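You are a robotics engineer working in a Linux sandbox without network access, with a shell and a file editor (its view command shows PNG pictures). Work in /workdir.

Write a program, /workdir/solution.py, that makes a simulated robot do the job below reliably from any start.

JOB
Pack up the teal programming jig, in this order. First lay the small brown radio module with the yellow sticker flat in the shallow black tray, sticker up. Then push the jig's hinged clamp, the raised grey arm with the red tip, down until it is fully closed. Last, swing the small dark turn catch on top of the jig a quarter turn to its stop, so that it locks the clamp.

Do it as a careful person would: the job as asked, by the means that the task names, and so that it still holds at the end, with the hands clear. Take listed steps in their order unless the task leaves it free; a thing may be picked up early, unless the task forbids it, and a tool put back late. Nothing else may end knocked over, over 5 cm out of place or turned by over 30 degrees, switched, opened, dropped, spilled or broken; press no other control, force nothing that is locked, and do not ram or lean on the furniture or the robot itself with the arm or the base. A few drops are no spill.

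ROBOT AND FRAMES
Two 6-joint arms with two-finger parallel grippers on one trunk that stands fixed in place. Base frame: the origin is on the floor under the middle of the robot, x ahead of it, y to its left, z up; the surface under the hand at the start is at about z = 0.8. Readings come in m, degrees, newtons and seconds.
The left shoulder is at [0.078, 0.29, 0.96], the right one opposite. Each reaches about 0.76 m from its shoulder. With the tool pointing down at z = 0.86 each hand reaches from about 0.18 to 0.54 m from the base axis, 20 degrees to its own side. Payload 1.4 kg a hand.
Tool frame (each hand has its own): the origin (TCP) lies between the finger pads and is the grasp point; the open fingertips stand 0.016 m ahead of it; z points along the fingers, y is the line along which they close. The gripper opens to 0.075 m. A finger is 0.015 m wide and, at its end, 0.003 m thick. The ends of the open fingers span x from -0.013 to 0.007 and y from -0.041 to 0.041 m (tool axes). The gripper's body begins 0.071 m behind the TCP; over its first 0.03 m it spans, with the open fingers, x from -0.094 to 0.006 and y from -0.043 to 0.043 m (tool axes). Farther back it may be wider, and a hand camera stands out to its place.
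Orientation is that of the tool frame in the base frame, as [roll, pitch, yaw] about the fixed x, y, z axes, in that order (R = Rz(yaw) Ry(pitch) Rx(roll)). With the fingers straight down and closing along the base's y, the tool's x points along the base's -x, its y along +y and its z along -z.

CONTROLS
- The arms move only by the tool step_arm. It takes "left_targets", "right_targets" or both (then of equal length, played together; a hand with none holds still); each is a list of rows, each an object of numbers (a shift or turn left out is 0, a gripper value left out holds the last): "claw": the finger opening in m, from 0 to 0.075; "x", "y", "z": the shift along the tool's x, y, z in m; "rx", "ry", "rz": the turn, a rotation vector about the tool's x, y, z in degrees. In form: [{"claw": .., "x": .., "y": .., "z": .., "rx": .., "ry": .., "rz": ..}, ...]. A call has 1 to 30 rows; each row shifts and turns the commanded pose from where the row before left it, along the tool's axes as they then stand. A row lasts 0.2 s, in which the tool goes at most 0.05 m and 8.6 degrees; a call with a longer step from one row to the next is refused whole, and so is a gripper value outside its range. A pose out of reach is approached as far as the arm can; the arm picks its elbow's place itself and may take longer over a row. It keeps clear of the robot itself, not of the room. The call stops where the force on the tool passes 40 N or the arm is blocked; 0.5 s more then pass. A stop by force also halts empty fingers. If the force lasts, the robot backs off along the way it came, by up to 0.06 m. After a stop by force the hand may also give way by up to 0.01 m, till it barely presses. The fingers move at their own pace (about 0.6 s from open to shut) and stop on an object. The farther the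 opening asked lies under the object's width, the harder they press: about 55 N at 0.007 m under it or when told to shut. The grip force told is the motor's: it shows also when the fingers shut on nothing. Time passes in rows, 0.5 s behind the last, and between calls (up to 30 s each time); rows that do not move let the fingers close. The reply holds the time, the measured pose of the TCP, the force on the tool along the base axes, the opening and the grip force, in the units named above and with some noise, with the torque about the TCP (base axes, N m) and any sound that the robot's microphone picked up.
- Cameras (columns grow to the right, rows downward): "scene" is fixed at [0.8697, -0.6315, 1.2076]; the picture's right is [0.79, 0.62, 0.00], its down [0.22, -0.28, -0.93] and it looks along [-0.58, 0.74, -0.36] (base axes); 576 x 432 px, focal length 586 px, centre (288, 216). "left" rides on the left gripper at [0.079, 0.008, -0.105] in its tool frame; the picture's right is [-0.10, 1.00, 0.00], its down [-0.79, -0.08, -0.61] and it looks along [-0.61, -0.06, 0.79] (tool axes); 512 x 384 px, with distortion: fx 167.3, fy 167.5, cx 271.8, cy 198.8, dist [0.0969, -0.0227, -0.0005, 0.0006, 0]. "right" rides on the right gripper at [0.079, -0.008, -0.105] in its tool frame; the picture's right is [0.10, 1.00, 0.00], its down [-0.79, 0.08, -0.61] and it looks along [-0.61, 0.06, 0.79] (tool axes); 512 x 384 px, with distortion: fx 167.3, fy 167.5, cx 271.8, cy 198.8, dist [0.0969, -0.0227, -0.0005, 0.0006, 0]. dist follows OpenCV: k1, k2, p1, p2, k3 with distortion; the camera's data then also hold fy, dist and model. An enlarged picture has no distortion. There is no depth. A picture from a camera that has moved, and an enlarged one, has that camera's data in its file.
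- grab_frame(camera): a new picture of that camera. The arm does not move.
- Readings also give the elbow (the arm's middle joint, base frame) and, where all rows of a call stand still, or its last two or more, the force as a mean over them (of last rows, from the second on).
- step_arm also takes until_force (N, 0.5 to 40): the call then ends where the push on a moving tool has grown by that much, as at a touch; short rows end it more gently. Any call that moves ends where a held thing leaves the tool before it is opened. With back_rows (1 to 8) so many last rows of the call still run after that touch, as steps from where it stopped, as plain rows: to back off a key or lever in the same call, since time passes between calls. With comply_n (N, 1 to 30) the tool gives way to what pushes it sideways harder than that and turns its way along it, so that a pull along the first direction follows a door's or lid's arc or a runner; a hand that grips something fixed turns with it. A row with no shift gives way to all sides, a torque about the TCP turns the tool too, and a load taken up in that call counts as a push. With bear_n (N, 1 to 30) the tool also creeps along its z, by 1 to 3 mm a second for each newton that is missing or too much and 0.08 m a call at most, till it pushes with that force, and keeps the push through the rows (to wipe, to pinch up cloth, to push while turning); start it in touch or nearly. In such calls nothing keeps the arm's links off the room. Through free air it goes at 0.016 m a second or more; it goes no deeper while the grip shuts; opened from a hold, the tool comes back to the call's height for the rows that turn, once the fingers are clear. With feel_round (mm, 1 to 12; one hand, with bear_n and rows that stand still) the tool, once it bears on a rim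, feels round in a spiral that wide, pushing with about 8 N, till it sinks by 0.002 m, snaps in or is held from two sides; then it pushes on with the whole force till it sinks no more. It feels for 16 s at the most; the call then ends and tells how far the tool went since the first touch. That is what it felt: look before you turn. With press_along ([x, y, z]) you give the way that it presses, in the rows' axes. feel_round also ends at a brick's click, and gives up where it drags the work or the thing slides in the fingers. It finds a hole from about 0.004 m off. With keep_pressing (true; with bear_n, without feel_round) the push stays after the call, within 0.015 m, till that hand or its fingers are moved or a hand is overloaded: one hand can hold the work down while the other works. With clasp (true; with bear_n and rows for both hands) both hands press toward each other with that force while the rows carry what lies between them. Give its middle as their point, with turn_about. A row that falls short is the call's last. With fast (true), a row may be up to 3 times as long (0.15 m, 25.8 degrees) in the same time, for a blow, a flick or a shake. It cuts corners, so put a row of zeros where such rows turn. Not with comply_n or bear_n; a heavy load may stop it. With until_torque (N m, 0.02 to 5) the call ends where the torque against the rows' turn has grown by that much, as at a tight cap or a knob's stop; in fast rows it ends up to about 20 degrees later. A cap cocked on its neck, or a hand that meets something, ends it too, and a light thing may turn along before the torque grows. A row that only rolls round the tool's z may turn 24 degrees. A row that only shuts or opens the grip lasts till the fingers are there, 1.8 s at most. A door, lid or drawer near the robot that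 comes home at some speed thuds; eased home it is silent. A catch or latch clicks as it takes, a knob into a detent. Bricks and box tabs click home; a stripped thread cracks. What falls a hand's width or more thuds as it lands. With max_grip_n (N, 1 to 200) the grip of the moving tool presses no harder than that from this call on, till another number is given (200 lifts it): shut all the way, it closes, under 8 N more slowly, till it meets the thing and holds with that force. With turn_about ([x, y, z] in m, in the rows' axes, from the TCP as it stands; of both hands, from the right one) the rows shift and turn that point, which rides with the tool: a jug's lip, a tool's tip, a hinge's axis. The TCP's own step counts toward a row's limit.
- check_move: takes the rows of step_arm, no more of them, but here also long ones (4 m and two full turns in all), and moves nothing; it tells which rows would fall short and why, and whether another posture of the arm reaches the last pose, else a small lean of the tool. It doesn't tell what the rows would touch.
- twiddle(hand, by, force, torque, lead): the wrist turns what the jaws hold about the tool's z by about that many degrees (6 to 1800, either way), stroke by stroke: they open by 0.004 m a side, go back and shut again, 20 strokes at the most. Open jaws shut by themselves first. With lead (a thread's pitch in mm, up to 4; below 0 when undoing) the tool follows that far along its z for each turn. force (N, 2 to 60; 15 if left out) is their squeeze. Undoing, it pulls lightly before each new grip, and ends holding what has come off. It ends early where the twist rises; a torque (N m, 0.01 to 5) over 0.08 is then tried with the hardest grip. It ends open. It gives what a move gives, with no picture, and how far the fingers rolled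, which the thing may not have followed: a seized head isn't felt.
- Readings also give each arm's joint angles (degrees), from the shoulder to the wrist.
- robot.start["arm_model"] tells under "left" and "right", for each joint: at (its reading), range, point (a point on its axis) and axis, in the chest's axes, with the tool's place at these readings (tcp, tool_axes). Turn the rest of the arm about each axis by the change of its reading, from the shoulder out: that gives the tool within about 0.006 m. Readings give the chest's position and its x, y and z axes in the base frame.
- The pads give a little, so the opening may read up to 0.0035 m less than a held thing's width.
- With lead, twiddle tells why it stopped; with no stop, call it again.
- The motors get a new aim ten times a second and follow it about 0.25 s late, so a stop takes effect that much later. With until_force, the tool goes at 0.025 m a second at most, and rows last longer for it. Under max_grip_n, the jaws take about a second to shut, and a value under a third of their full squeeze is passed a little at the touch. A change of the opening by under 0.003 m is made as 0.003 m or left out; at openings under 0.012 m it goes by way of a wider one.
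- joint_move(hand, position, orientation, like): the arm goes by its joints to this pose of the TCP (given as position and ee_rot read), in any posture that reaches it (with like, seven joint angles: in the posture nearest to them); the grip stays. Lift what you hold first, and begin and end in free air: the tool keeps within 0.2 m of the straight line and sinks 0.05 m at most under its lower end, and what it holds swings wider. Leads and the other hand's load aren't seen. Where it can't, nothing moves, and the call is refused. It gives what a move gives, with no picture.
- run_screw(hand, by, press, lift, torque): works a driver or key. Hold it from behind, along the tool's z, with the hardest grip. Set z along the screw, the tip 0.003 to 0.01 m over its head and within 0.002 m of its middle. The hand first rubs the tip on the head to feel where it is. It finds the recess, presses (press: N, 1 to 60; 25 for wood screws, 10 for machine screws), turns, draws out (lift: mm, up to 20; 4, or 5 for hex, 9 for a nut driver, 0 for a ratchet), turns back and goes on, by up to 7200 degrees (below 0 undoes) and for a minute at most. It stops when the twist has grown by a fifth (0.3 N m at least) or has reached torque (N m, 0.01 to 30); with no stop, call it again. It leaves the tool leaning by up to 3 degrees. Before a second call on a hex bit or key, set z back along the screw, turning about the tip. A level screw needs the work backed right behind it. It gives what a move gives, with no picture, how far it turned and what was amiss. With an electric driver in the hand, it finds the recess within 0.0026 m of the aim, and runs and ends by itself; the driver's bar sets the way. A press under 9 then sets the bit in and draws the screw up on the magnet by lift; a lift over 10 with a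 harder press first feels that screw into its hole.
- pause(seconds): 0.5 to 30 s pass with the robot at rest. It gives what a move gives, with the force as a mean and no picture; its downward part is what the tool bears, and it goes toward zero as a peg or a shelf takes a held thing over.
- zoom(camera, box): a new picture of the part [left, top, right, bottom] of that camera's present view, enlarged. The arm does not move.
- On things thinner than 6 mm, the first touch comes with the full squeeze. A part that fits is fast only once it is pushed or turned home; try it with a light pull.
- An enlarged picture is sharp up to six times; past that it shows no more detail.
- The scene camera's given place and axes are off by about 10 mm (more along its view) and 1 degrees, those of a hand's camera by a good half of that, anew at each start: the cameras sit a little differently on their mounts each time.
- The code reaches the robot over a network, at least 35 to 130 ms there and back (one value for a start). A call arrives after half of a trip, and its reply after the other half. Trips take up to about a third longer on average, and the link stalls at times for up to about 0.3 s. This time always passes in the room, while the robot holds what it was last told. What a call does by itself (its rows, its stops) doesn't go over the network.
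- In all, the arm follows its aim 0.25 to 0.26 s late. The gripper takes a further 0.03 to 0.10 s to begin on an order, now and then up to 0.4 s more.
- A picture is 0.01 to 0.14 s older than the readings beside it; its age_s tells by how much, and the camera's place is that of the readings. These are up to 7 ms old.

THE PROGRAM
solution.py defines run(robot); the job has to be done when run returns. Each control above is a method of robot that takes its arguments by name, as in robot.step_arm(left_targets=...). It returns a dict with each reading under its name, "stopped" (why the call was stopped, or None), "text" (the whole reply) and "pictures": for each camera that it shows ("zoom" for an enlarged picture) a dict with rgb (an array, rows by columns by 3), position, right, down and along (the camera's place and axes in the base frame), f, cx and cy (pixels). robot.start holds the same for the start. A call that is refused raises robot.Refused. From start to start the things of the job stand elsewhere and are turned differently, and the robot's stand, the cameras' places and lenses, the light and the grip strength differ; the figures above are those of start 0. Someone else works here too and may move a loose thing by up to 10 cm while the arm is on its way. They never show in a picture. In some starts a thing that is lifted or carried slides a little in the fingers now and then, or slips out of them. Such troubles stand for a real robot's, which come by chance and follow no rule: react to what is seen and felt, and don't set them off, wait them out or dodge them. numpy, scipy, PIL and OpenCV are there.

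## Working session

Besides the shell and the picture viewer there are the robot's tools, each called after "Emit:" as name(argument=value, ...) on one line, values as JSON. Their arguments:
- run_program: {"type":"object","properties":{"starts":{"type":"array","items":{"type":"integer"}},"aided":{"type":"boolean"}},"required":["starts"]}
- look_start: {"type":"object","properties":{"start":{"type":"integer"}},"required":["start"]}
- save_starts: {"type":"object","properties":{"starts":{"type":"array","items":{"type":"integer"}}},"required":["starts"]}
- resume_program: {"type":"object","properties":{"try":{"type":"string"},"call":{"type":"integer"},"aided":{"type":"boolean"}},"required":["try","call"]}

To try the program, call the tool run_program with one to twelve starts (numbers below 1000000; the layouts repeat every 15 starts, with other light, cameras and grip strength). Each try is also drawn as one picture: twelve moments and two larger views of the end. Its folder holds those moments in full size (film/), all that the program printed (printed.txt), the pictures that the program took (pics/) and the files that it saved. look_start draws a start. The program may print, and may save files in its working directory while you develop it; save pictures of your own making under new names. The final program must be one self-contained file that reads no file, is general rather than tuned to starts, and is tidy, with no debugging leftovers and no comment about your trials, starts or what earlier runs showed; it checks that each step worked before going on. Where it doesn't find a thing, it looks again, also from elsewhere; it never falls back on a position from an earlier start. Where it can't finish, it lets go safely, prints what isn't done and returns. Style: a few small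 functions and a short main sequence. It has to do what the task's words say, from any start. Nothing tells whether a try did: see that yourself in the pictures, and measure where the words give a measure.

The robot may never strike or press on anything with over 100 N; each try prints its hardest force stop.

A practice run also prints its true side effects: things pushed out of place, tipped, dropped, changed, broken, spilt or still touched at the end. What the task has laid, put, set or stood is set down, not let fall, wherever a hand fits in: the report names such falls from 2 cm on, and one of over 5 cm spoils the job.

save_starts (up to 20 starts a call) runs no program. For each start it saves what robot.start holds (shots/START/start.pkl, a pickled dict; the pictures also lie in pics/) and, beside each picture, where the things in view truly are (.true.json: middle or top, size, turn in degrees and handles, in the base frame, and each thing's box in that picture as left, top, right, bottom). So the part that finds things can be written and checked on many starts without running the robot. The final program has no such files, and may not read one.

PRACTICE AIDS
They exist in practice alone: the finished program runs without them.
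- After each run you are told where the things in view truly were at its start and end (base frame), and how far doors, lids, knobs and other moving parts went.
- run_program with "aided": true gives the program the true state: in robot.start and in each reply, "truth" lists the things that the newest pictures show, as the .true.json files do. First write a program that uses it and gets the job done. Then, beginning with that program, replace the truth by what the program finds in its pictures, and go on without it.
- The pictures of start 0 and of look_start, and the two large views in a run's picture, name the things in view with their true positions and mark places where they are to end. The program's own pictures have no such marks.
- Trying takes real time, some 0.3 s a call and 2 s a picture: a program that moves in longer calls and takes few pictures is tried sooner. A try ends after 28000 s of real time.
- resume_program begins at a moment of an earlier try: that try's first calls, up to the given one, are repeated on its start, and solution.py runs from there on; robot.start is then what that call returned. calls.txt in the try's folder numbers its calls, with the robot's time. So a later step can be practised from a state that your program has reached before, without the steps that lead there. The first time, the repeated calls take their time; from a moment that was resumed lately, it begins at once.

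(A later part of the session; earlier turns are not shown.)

View /workdir/runs/022_start104/film.png

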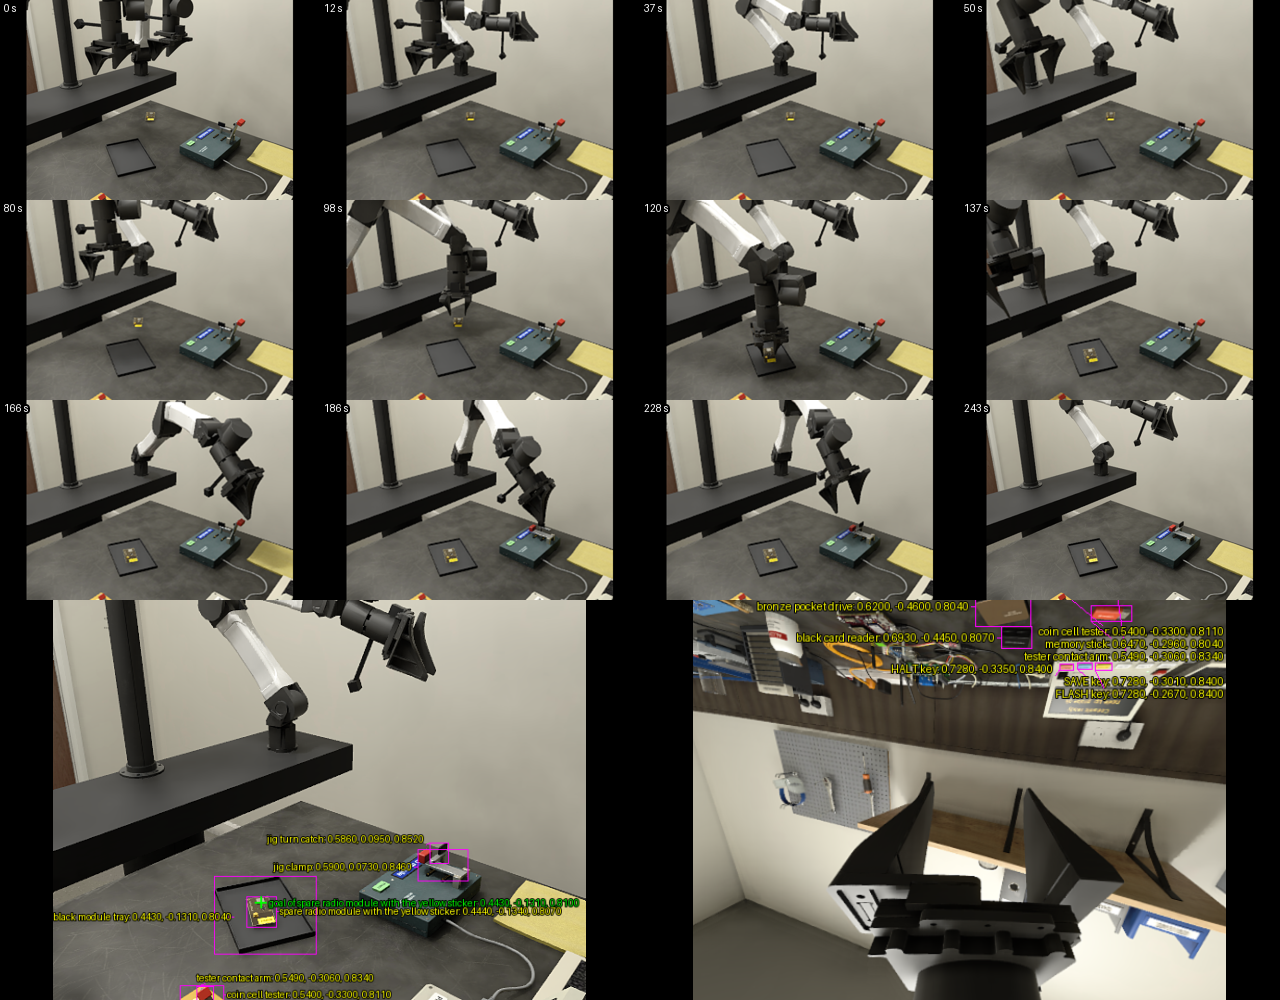

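Emit:
run_program(starts=[112,113,114])

```text
start 112: the program ran to its end; ended at 206 s after 97 calls; force stops 0; side effects: none; picture: runs/023_start112/film.png
truly, at the start (base frame, m): spare radio module with the yellow sticker middle [0.418, 0.015, 0.805], turned -128.0 degrees; black module tray middle [0.399, -0.236, 0.804], turned 60.0 degrees; jig clamp middle [0.646, 0.074, 0.881], turned to 105.0 degrees (shut 0.0, open 105.0); jig turn catch middle [0.593, 0.102, 0.852], turned to 90.0 degrees (shut 0.0, open 90.0); START key middle [0.554, -0.008, 0.83], slid to -0.0 (shut 0.0, open 0.002); module programming jig middle [0.59, 0.04, 0.823], turned -90.0 degrees; tester contact arm middle [0.549, -0.306, 0.834], turned to -40.0 degrees (shut -40.0, open 0.0); coin cell tester middle [0.54, -0.33, 0.811], turned -90.0 degrees
truly, at the end (base frame, m): spare radio module with the yellow sticker middle [0.4, -0.237, 0.807], turned 157.0 degrees; black module tray middle [0.399, -0.236, 0.804], turned 60.0 degrees; jig clamp middle [0.59, 0.074, 0.846], turned to -0.0 degrees (shut 0.0, open 105.0); jig turn catch middle [0.586, 0.095, 0.852], turned to -0.0 degrees (shut 0.0, open 90.0); spare radio module with the orange sticker middle [0.458, -0.45, 0.805], turned -90.0 degrees; coin cell marked A middle [0.515, -0.45, 0.802], turned 30.0 degrees; tester contact arm middle [0.549, -0.306, 0.834], turned to -40.0 degrees (shut -40.0, open 0.0); coin cell marked B middle [0.503, -0.486, 0.802], turned 30.0 degrees; coin cell tester middle [0.54, -0.33, 0.811], turned -90.0 degrees; coin cell marked C middle [0.515, -0.522, 0.802], turned 30.0 degrees; bronze pocket drive middle [0.62, -0.46, 0.804], turned -78.0 degrees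; memory stick middle [0.647, -0.296, 0.804], turned -11.0 degrees; black card reader middle [0.693, -0.445, 0.807], turned -98.0 degrees; HALT key middle [0.728, -0.335, 0.84], slid to -0.0 (shut 0.0, open 0.002); SAVE key middle [0.728, -0.301, 0.84], slid to -0.0 (shut 0.0, open 0.002)
truly, parts that move: jig clamp turns from 0 (shut) to 105 (open) degrees: 105 at the start, -0 to 105 on the way, -0 at the end; jig turn catch turns from 0 (shut) to 90 (open) degrees: 90 at the start, -0 to 90 on the way, -0 at the end; START key slides from 0 (shut) to 2 (open) mm: -0 at the start, -0 to -0 on the way, -0 at the end; tester contact arm turns from -40 (shut) to 0 (open) degrees: -40 at the start, -40 to -40 on the way, -40 at the end; LOG key slides from 0 (shut) to 2 (open) mm: -0 at the start, -0 to -0 on the way, -0 at the end; PING key slides from 0 (shut) to 2 (open) mm: -0 at the start, -0 to -0 on the way, -0 at the end; METER key slides from 0 (shut) to 2 (open) mm: -0 at the start, -0 to -0 on the way, -0 at the end; SAVE key slides from 0 (shut) to 2 (open) mm: -0 at the start, -0 to -0 on the way, -0 at the end
The jig is packed up.

start 113: the program ran to its end; ended at 217 s after 98 calls; force stops 0; side effects: none; picture: runs/023_start113/film.png
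truly, at the start (base frame, m): spare radio module with the yellow sticker middle [0.452, -0.009, 0.805], turned -148.0 degrees; black module tray middle [0.361, -0.304, 0.804], turned -38.0 degrees; jig clamp middle [0.696, 0.074, 0.881], turned to 105.0 degrees (shut 0.0, open 105.0); jig turn catch middle [0.643, 0.102, 0.852], turned to 90.0 degrees (shut 0.0, open 90.0); START key middle [0.604, -0.008, 0.83], slid to -0.0 (shut 0.0, open 0.002); spare radio module with the orange sticker middle [0.338, -0.45, 0.805], turned -90.0 degrees; module programming jig middle [0.64, 0.04, 0.823], turned -90.0 degrees; tester contact arm middle [0.599, -0.306, 0.834], turned to -40.0 degrees (shut -40.0, open 0.0)
truly, at the end (base frame, m): spare radio module with the yellow sticker middle [0.364, -0.306, 0.807], turned -134.0 degrees; black module tray middle [0.365, -0.307, 0.804], turned -38.0 degrees; jig clamp middle [0.641, 0.074, 0.846], turned to -0.0 degrees (shut 0.0, open 105.0); jig turn catch middle [0.636, 0.095, 0.852], turned to -0.0 degrees (shut 0.0, open 90.0); coin cell marked A middle [0.565, -0.45, 0.802], turned 30.0 degrees; coin cell marked B middle [0.553, -0.486, 0.802], turned 30.0 degrees; tester contact arm middle [0.599, -0.306, 0.834], turned to -40.0 degrees (shut -40.0, open 0.0); coin cell tester middle [0.59, -0.33, 0.811], turned -90.0 degrees; coin cell marked C middle [0.565, -0.522, 0.802], turned 30.0 degrees; bronze pocket drive middle [0.67, -0.46, 0.804], turned -78.0 degrees; memory stick middle [0.697, -0.296, 0.804], turned -11.0 degrees
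truly, parts that move: jig clamp turns from 0 (shut) to 105 (open) degrees: 105 at the start, -0 to 105 on the way, -0 at the end; jig turn catch turns from 0 (shut) to 90 (open) degrees: 90 at the start, -0 to 90 on the way, -0 at the end; START key slides from 0 (shut) to 2 (open) mm: -0 at the start, -0 to -0 on the way, -0 at the end; tester contact arm turns from -40 (shut) to 0 (open) degrees: -40 at the start, -40 to -40 on the way, -40 at the end; METER key slides from 0 (shut) to 2 (open) mm: -0 at the start, -0 to -0 on the way, -0 at the end; PING key slides from 0 (shut) to 2 (open) mm: -0 at the start, -0 to -0 on the way, -0 at the end; LOG key slides from 0 (shut) to 2 (open) mm: -0 at the start, -0 to -0 on the way, -0 at the end; console power switch turns from -12 (shut) to 12 (open) degrees: 12 at the start, 12 to 12 on the way, 12 at the end
The jig is packed up.

start 114: the program ran to its end; ended at 226 s after 99 calls; force stops 0; side effects: none; picture: runs/023_start114/film.png
truly, at the start (base frame, m): spare radio module with the yellow sticker middle [0.48, -0.142, 0.805], turned 20.0 degrees; black module tray middle [0.422, -0.343, 0.804], turned -160.0 degrees; jig clamp middle [0.696, 0.024, 0.881], turned to 105.0 degrees (shut 0.0, open 105.0); jig turn catch middle [0.643, 0.052, 0.852], turned to 90.0 degrees (shut 0.0, open 90.0); spare radio module with the orange sticker middle [0.44, -0.531, 0.805], turned -90.0 degrees; spare radio module with the blue sticker middle [0.44, -0.631, 0.805], turned -90.0 degrees; coin cell marked B middle [0.553, -0.536, 0.802], turned 30.0 degrees; coin cell marked A middle [0.565, -0.5, 0.802], turned 30.0 degrees; coin cell marked C middle [0.565, -0.572, 0.802], turned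 30.0 degrees; START key middle [0.604, -0.058, 0.83], slid to -0.0 (shut 0.0, open 0.002); coin cell tester middle [0.59, -0.38, 0.811], turned -90.0 degrees; tester contact arm middle [0.599, -0.356, 0.834], turned to -40.0 degrees (shut -40.0, open 0.0); module programming jig middle [0.64, -0.01, 0.823], turned -90.0 degrees
truly, at the end (base frame, m): spare radio module with the yellow sticker middle [0.422, -0.343, 0.807], turned -71.0 degrees; black module tray middle [0.422, -0.343, 0.804], turned -160.0 degrees; jig clamp middle [0.641, 0.024, 0.846], turned to -0.0 degrees (shut 0.0, open 105.0); jig turn catch middle [0.636, 0.045, 0.852], turned to -0.0 degrees (shut 0.0, open 90.0); spare radio module with the orange sticker middle [0.44, -0.531, 0.805], turned -90.0 degrees; tester contact arm middle [0.599, -0.356, 0.834], turned to -40.0 degrees (shut -40.0, open 0.0); coin cell tester middle [0.59, -0.38, 0.811], turned -90.0 degrees; coin cell marked A middle [0.565, -0.5, 0.802], turned 30.0 degrees; coin cell marked B middle [0.553, -0.536, 0.802], turned 30.0 degrees; spare radio module with the blue sticker middle [0.44, -0.631, 0.805], turned -90.0 degrees; coin cell marked C middle [0.565, -0.572, 0.802], turned 30.0 degrees; bronze pocket drive middle [0.67, -0.51, 0.804], turned -78.0 degrees; memory stick middle [0.697, -0.346, 0.804], turned -11.0 degrees
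truly, parts that move: jig clamp turns from 0 (shut) to 105 (open) degrees: 105 at the start, -0 to 105 on the way, -0 at the end; jig turn catch turns from 0 (shut) to 90 (open) degrees: 90 at the start, -0 to 90 on the way, -0 at the end; START key slides from 0 (shut) to 2 (open) mm: -0 at the start, -0 to -0 on the way, -0 at the end; tester contact arm turns from -40 (shut) to 0 (open) degrees: -40 at the start, -40 to -40 on the way, -40 at the end; LOG key slides from 0 (shut) to 2 (open) mm: -0 at the start, -0 to -0 on the way, -0 at the end; PING key slides from 0 (shut) to 2 (open) mm: -0 at the start, -0 to -0 on the way, -0 at the end; METER key slides from 0 (shut) to 2 (open) mm: -0 at the start, -0 to -0 on the way, -0 at the end; console power switch turns from -12 (shut) to 12 (open) degrees: 12 at the start, 12 to 12 on the way, 12 at the end
The jig is packed up.
```

View /workdir/runs/023_start112/film.png

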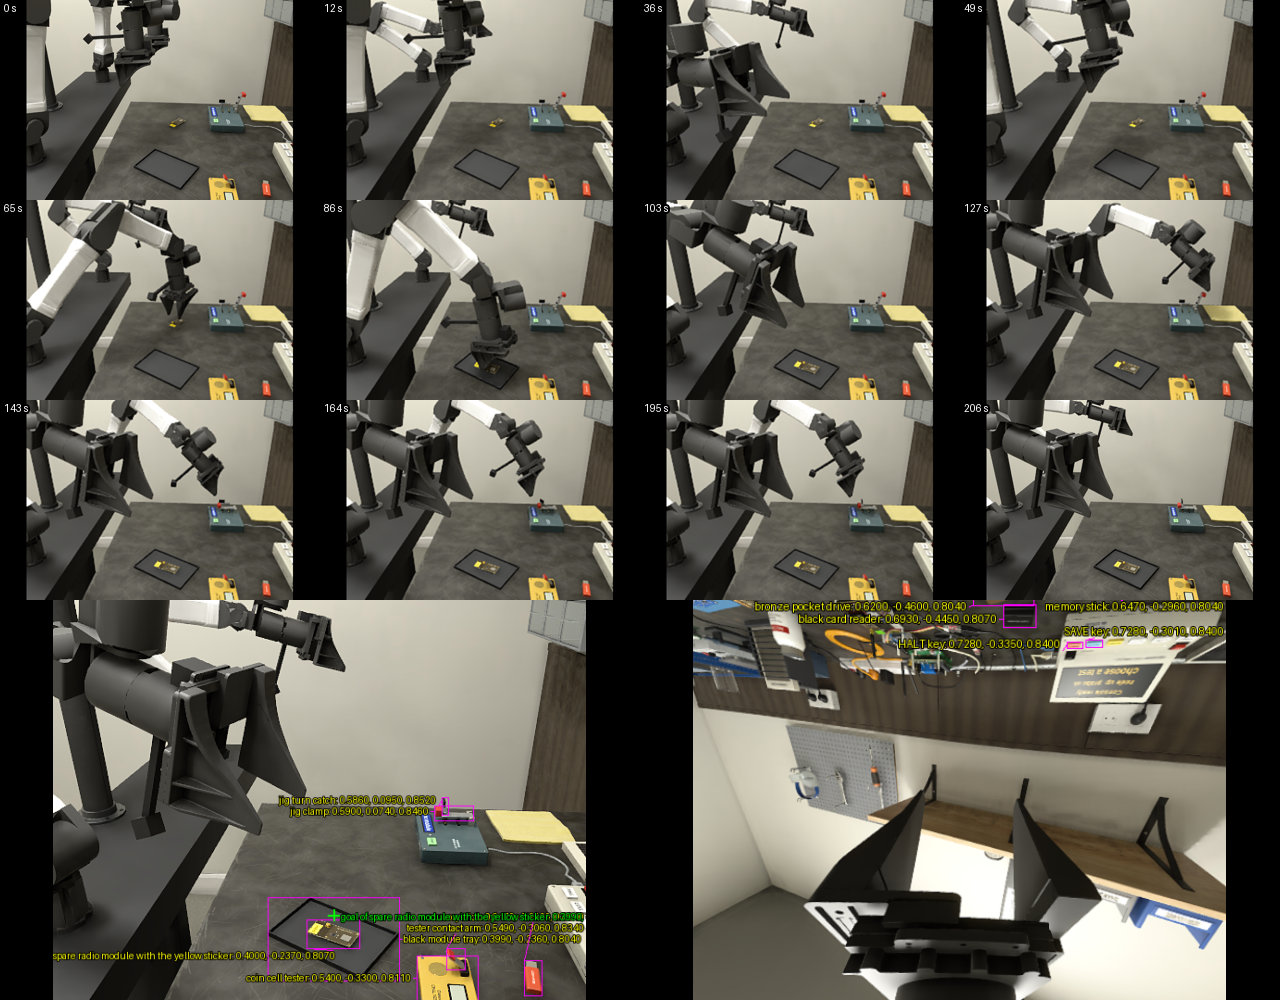

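View /workdir/runs/023_start113/film.png

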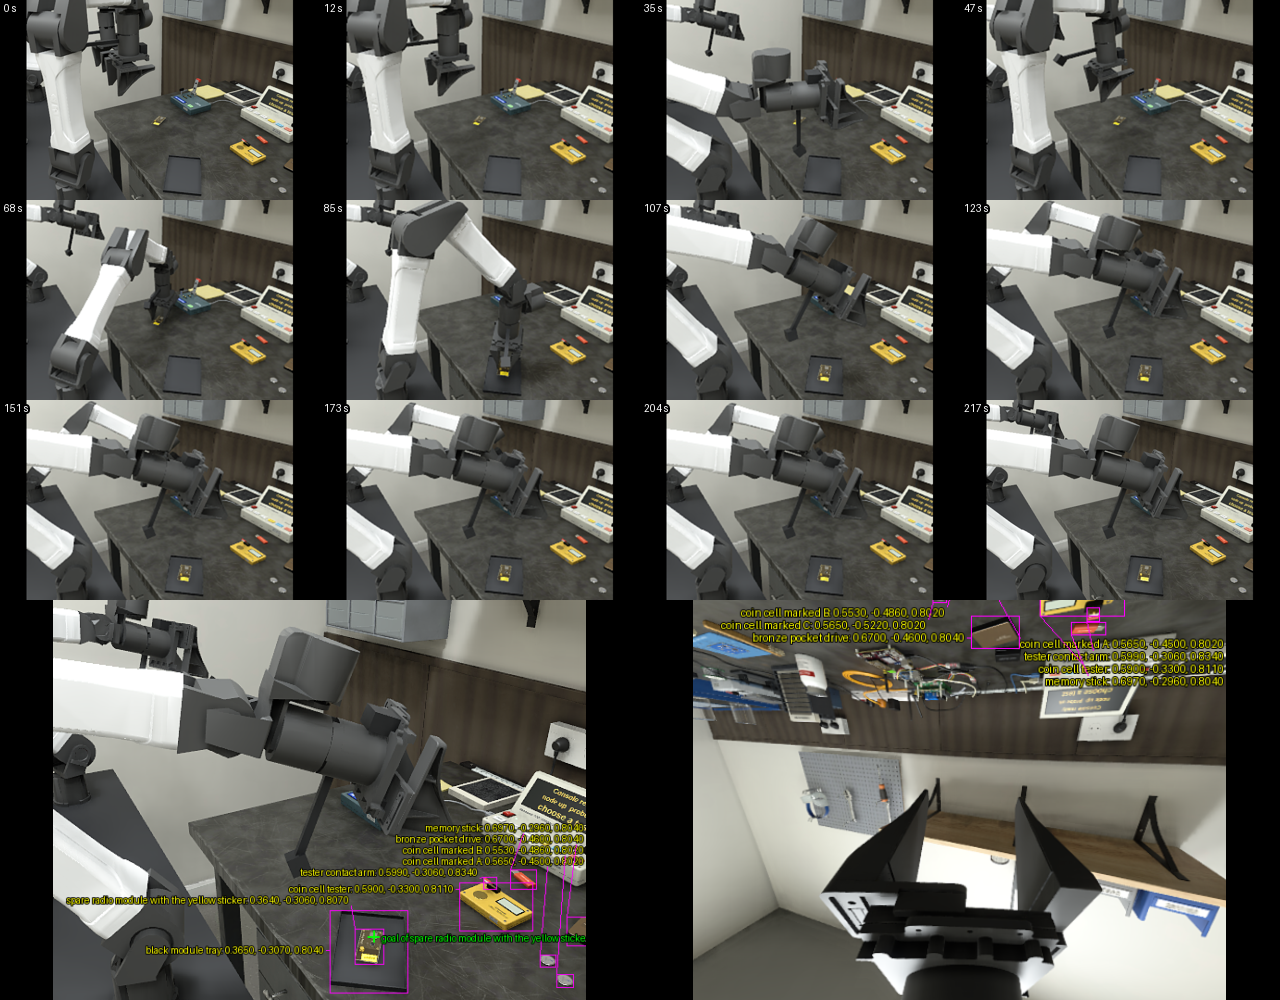

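View /workdir/runs/023_start114/film.png

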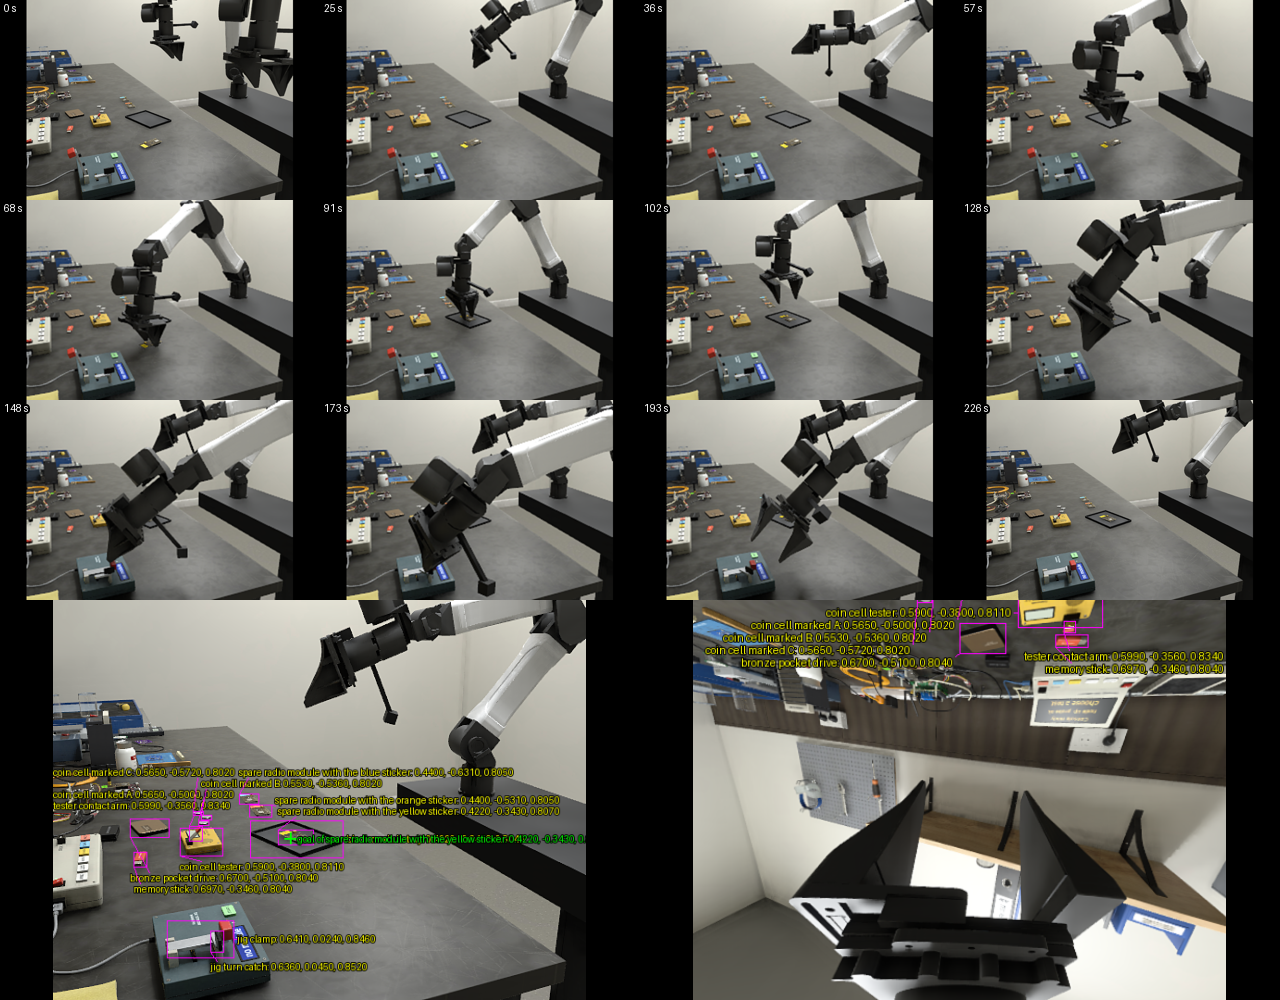

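```bash
cd /workdir; md5sum solution.py; grep -nE "open\(|pickle|truth|DEV|imwrite|\.save\(" solution.py; for d in runs/022_start* runs/023_start*; do echo "$d: $(tr '\n' '|' < $d/printed.txt)"; done
```

```text
fa5929cedc2145ca420785715b24daa4  solution.py
runs/022_start100: The jig is packed up.|
runs/022_start101: The jig is packed up.|
runs/022_start102: The jig is packed up.|
runs/022_start103: The jig is packed up.|
runs/022_start104: pack_module: a thing is no longer where it was|The jig is packed up.|
runs/022_start105: The jig is packed up.|
runs/022_start106: The jig is packed up.|
runs/022_start107: The jig is packed up.|
runs/022_start108: The jig is packed up.|
runs/022_start109: The jig is packed up.|
runs/022_start110: The jig is packed up.|
runs/022_start111: The jig is packed up.|
runs/023_start112: The jig is packed up.|
runs/023_start113: The jig is packed up.|
runs/023_start114: The jig is packed up.|
```

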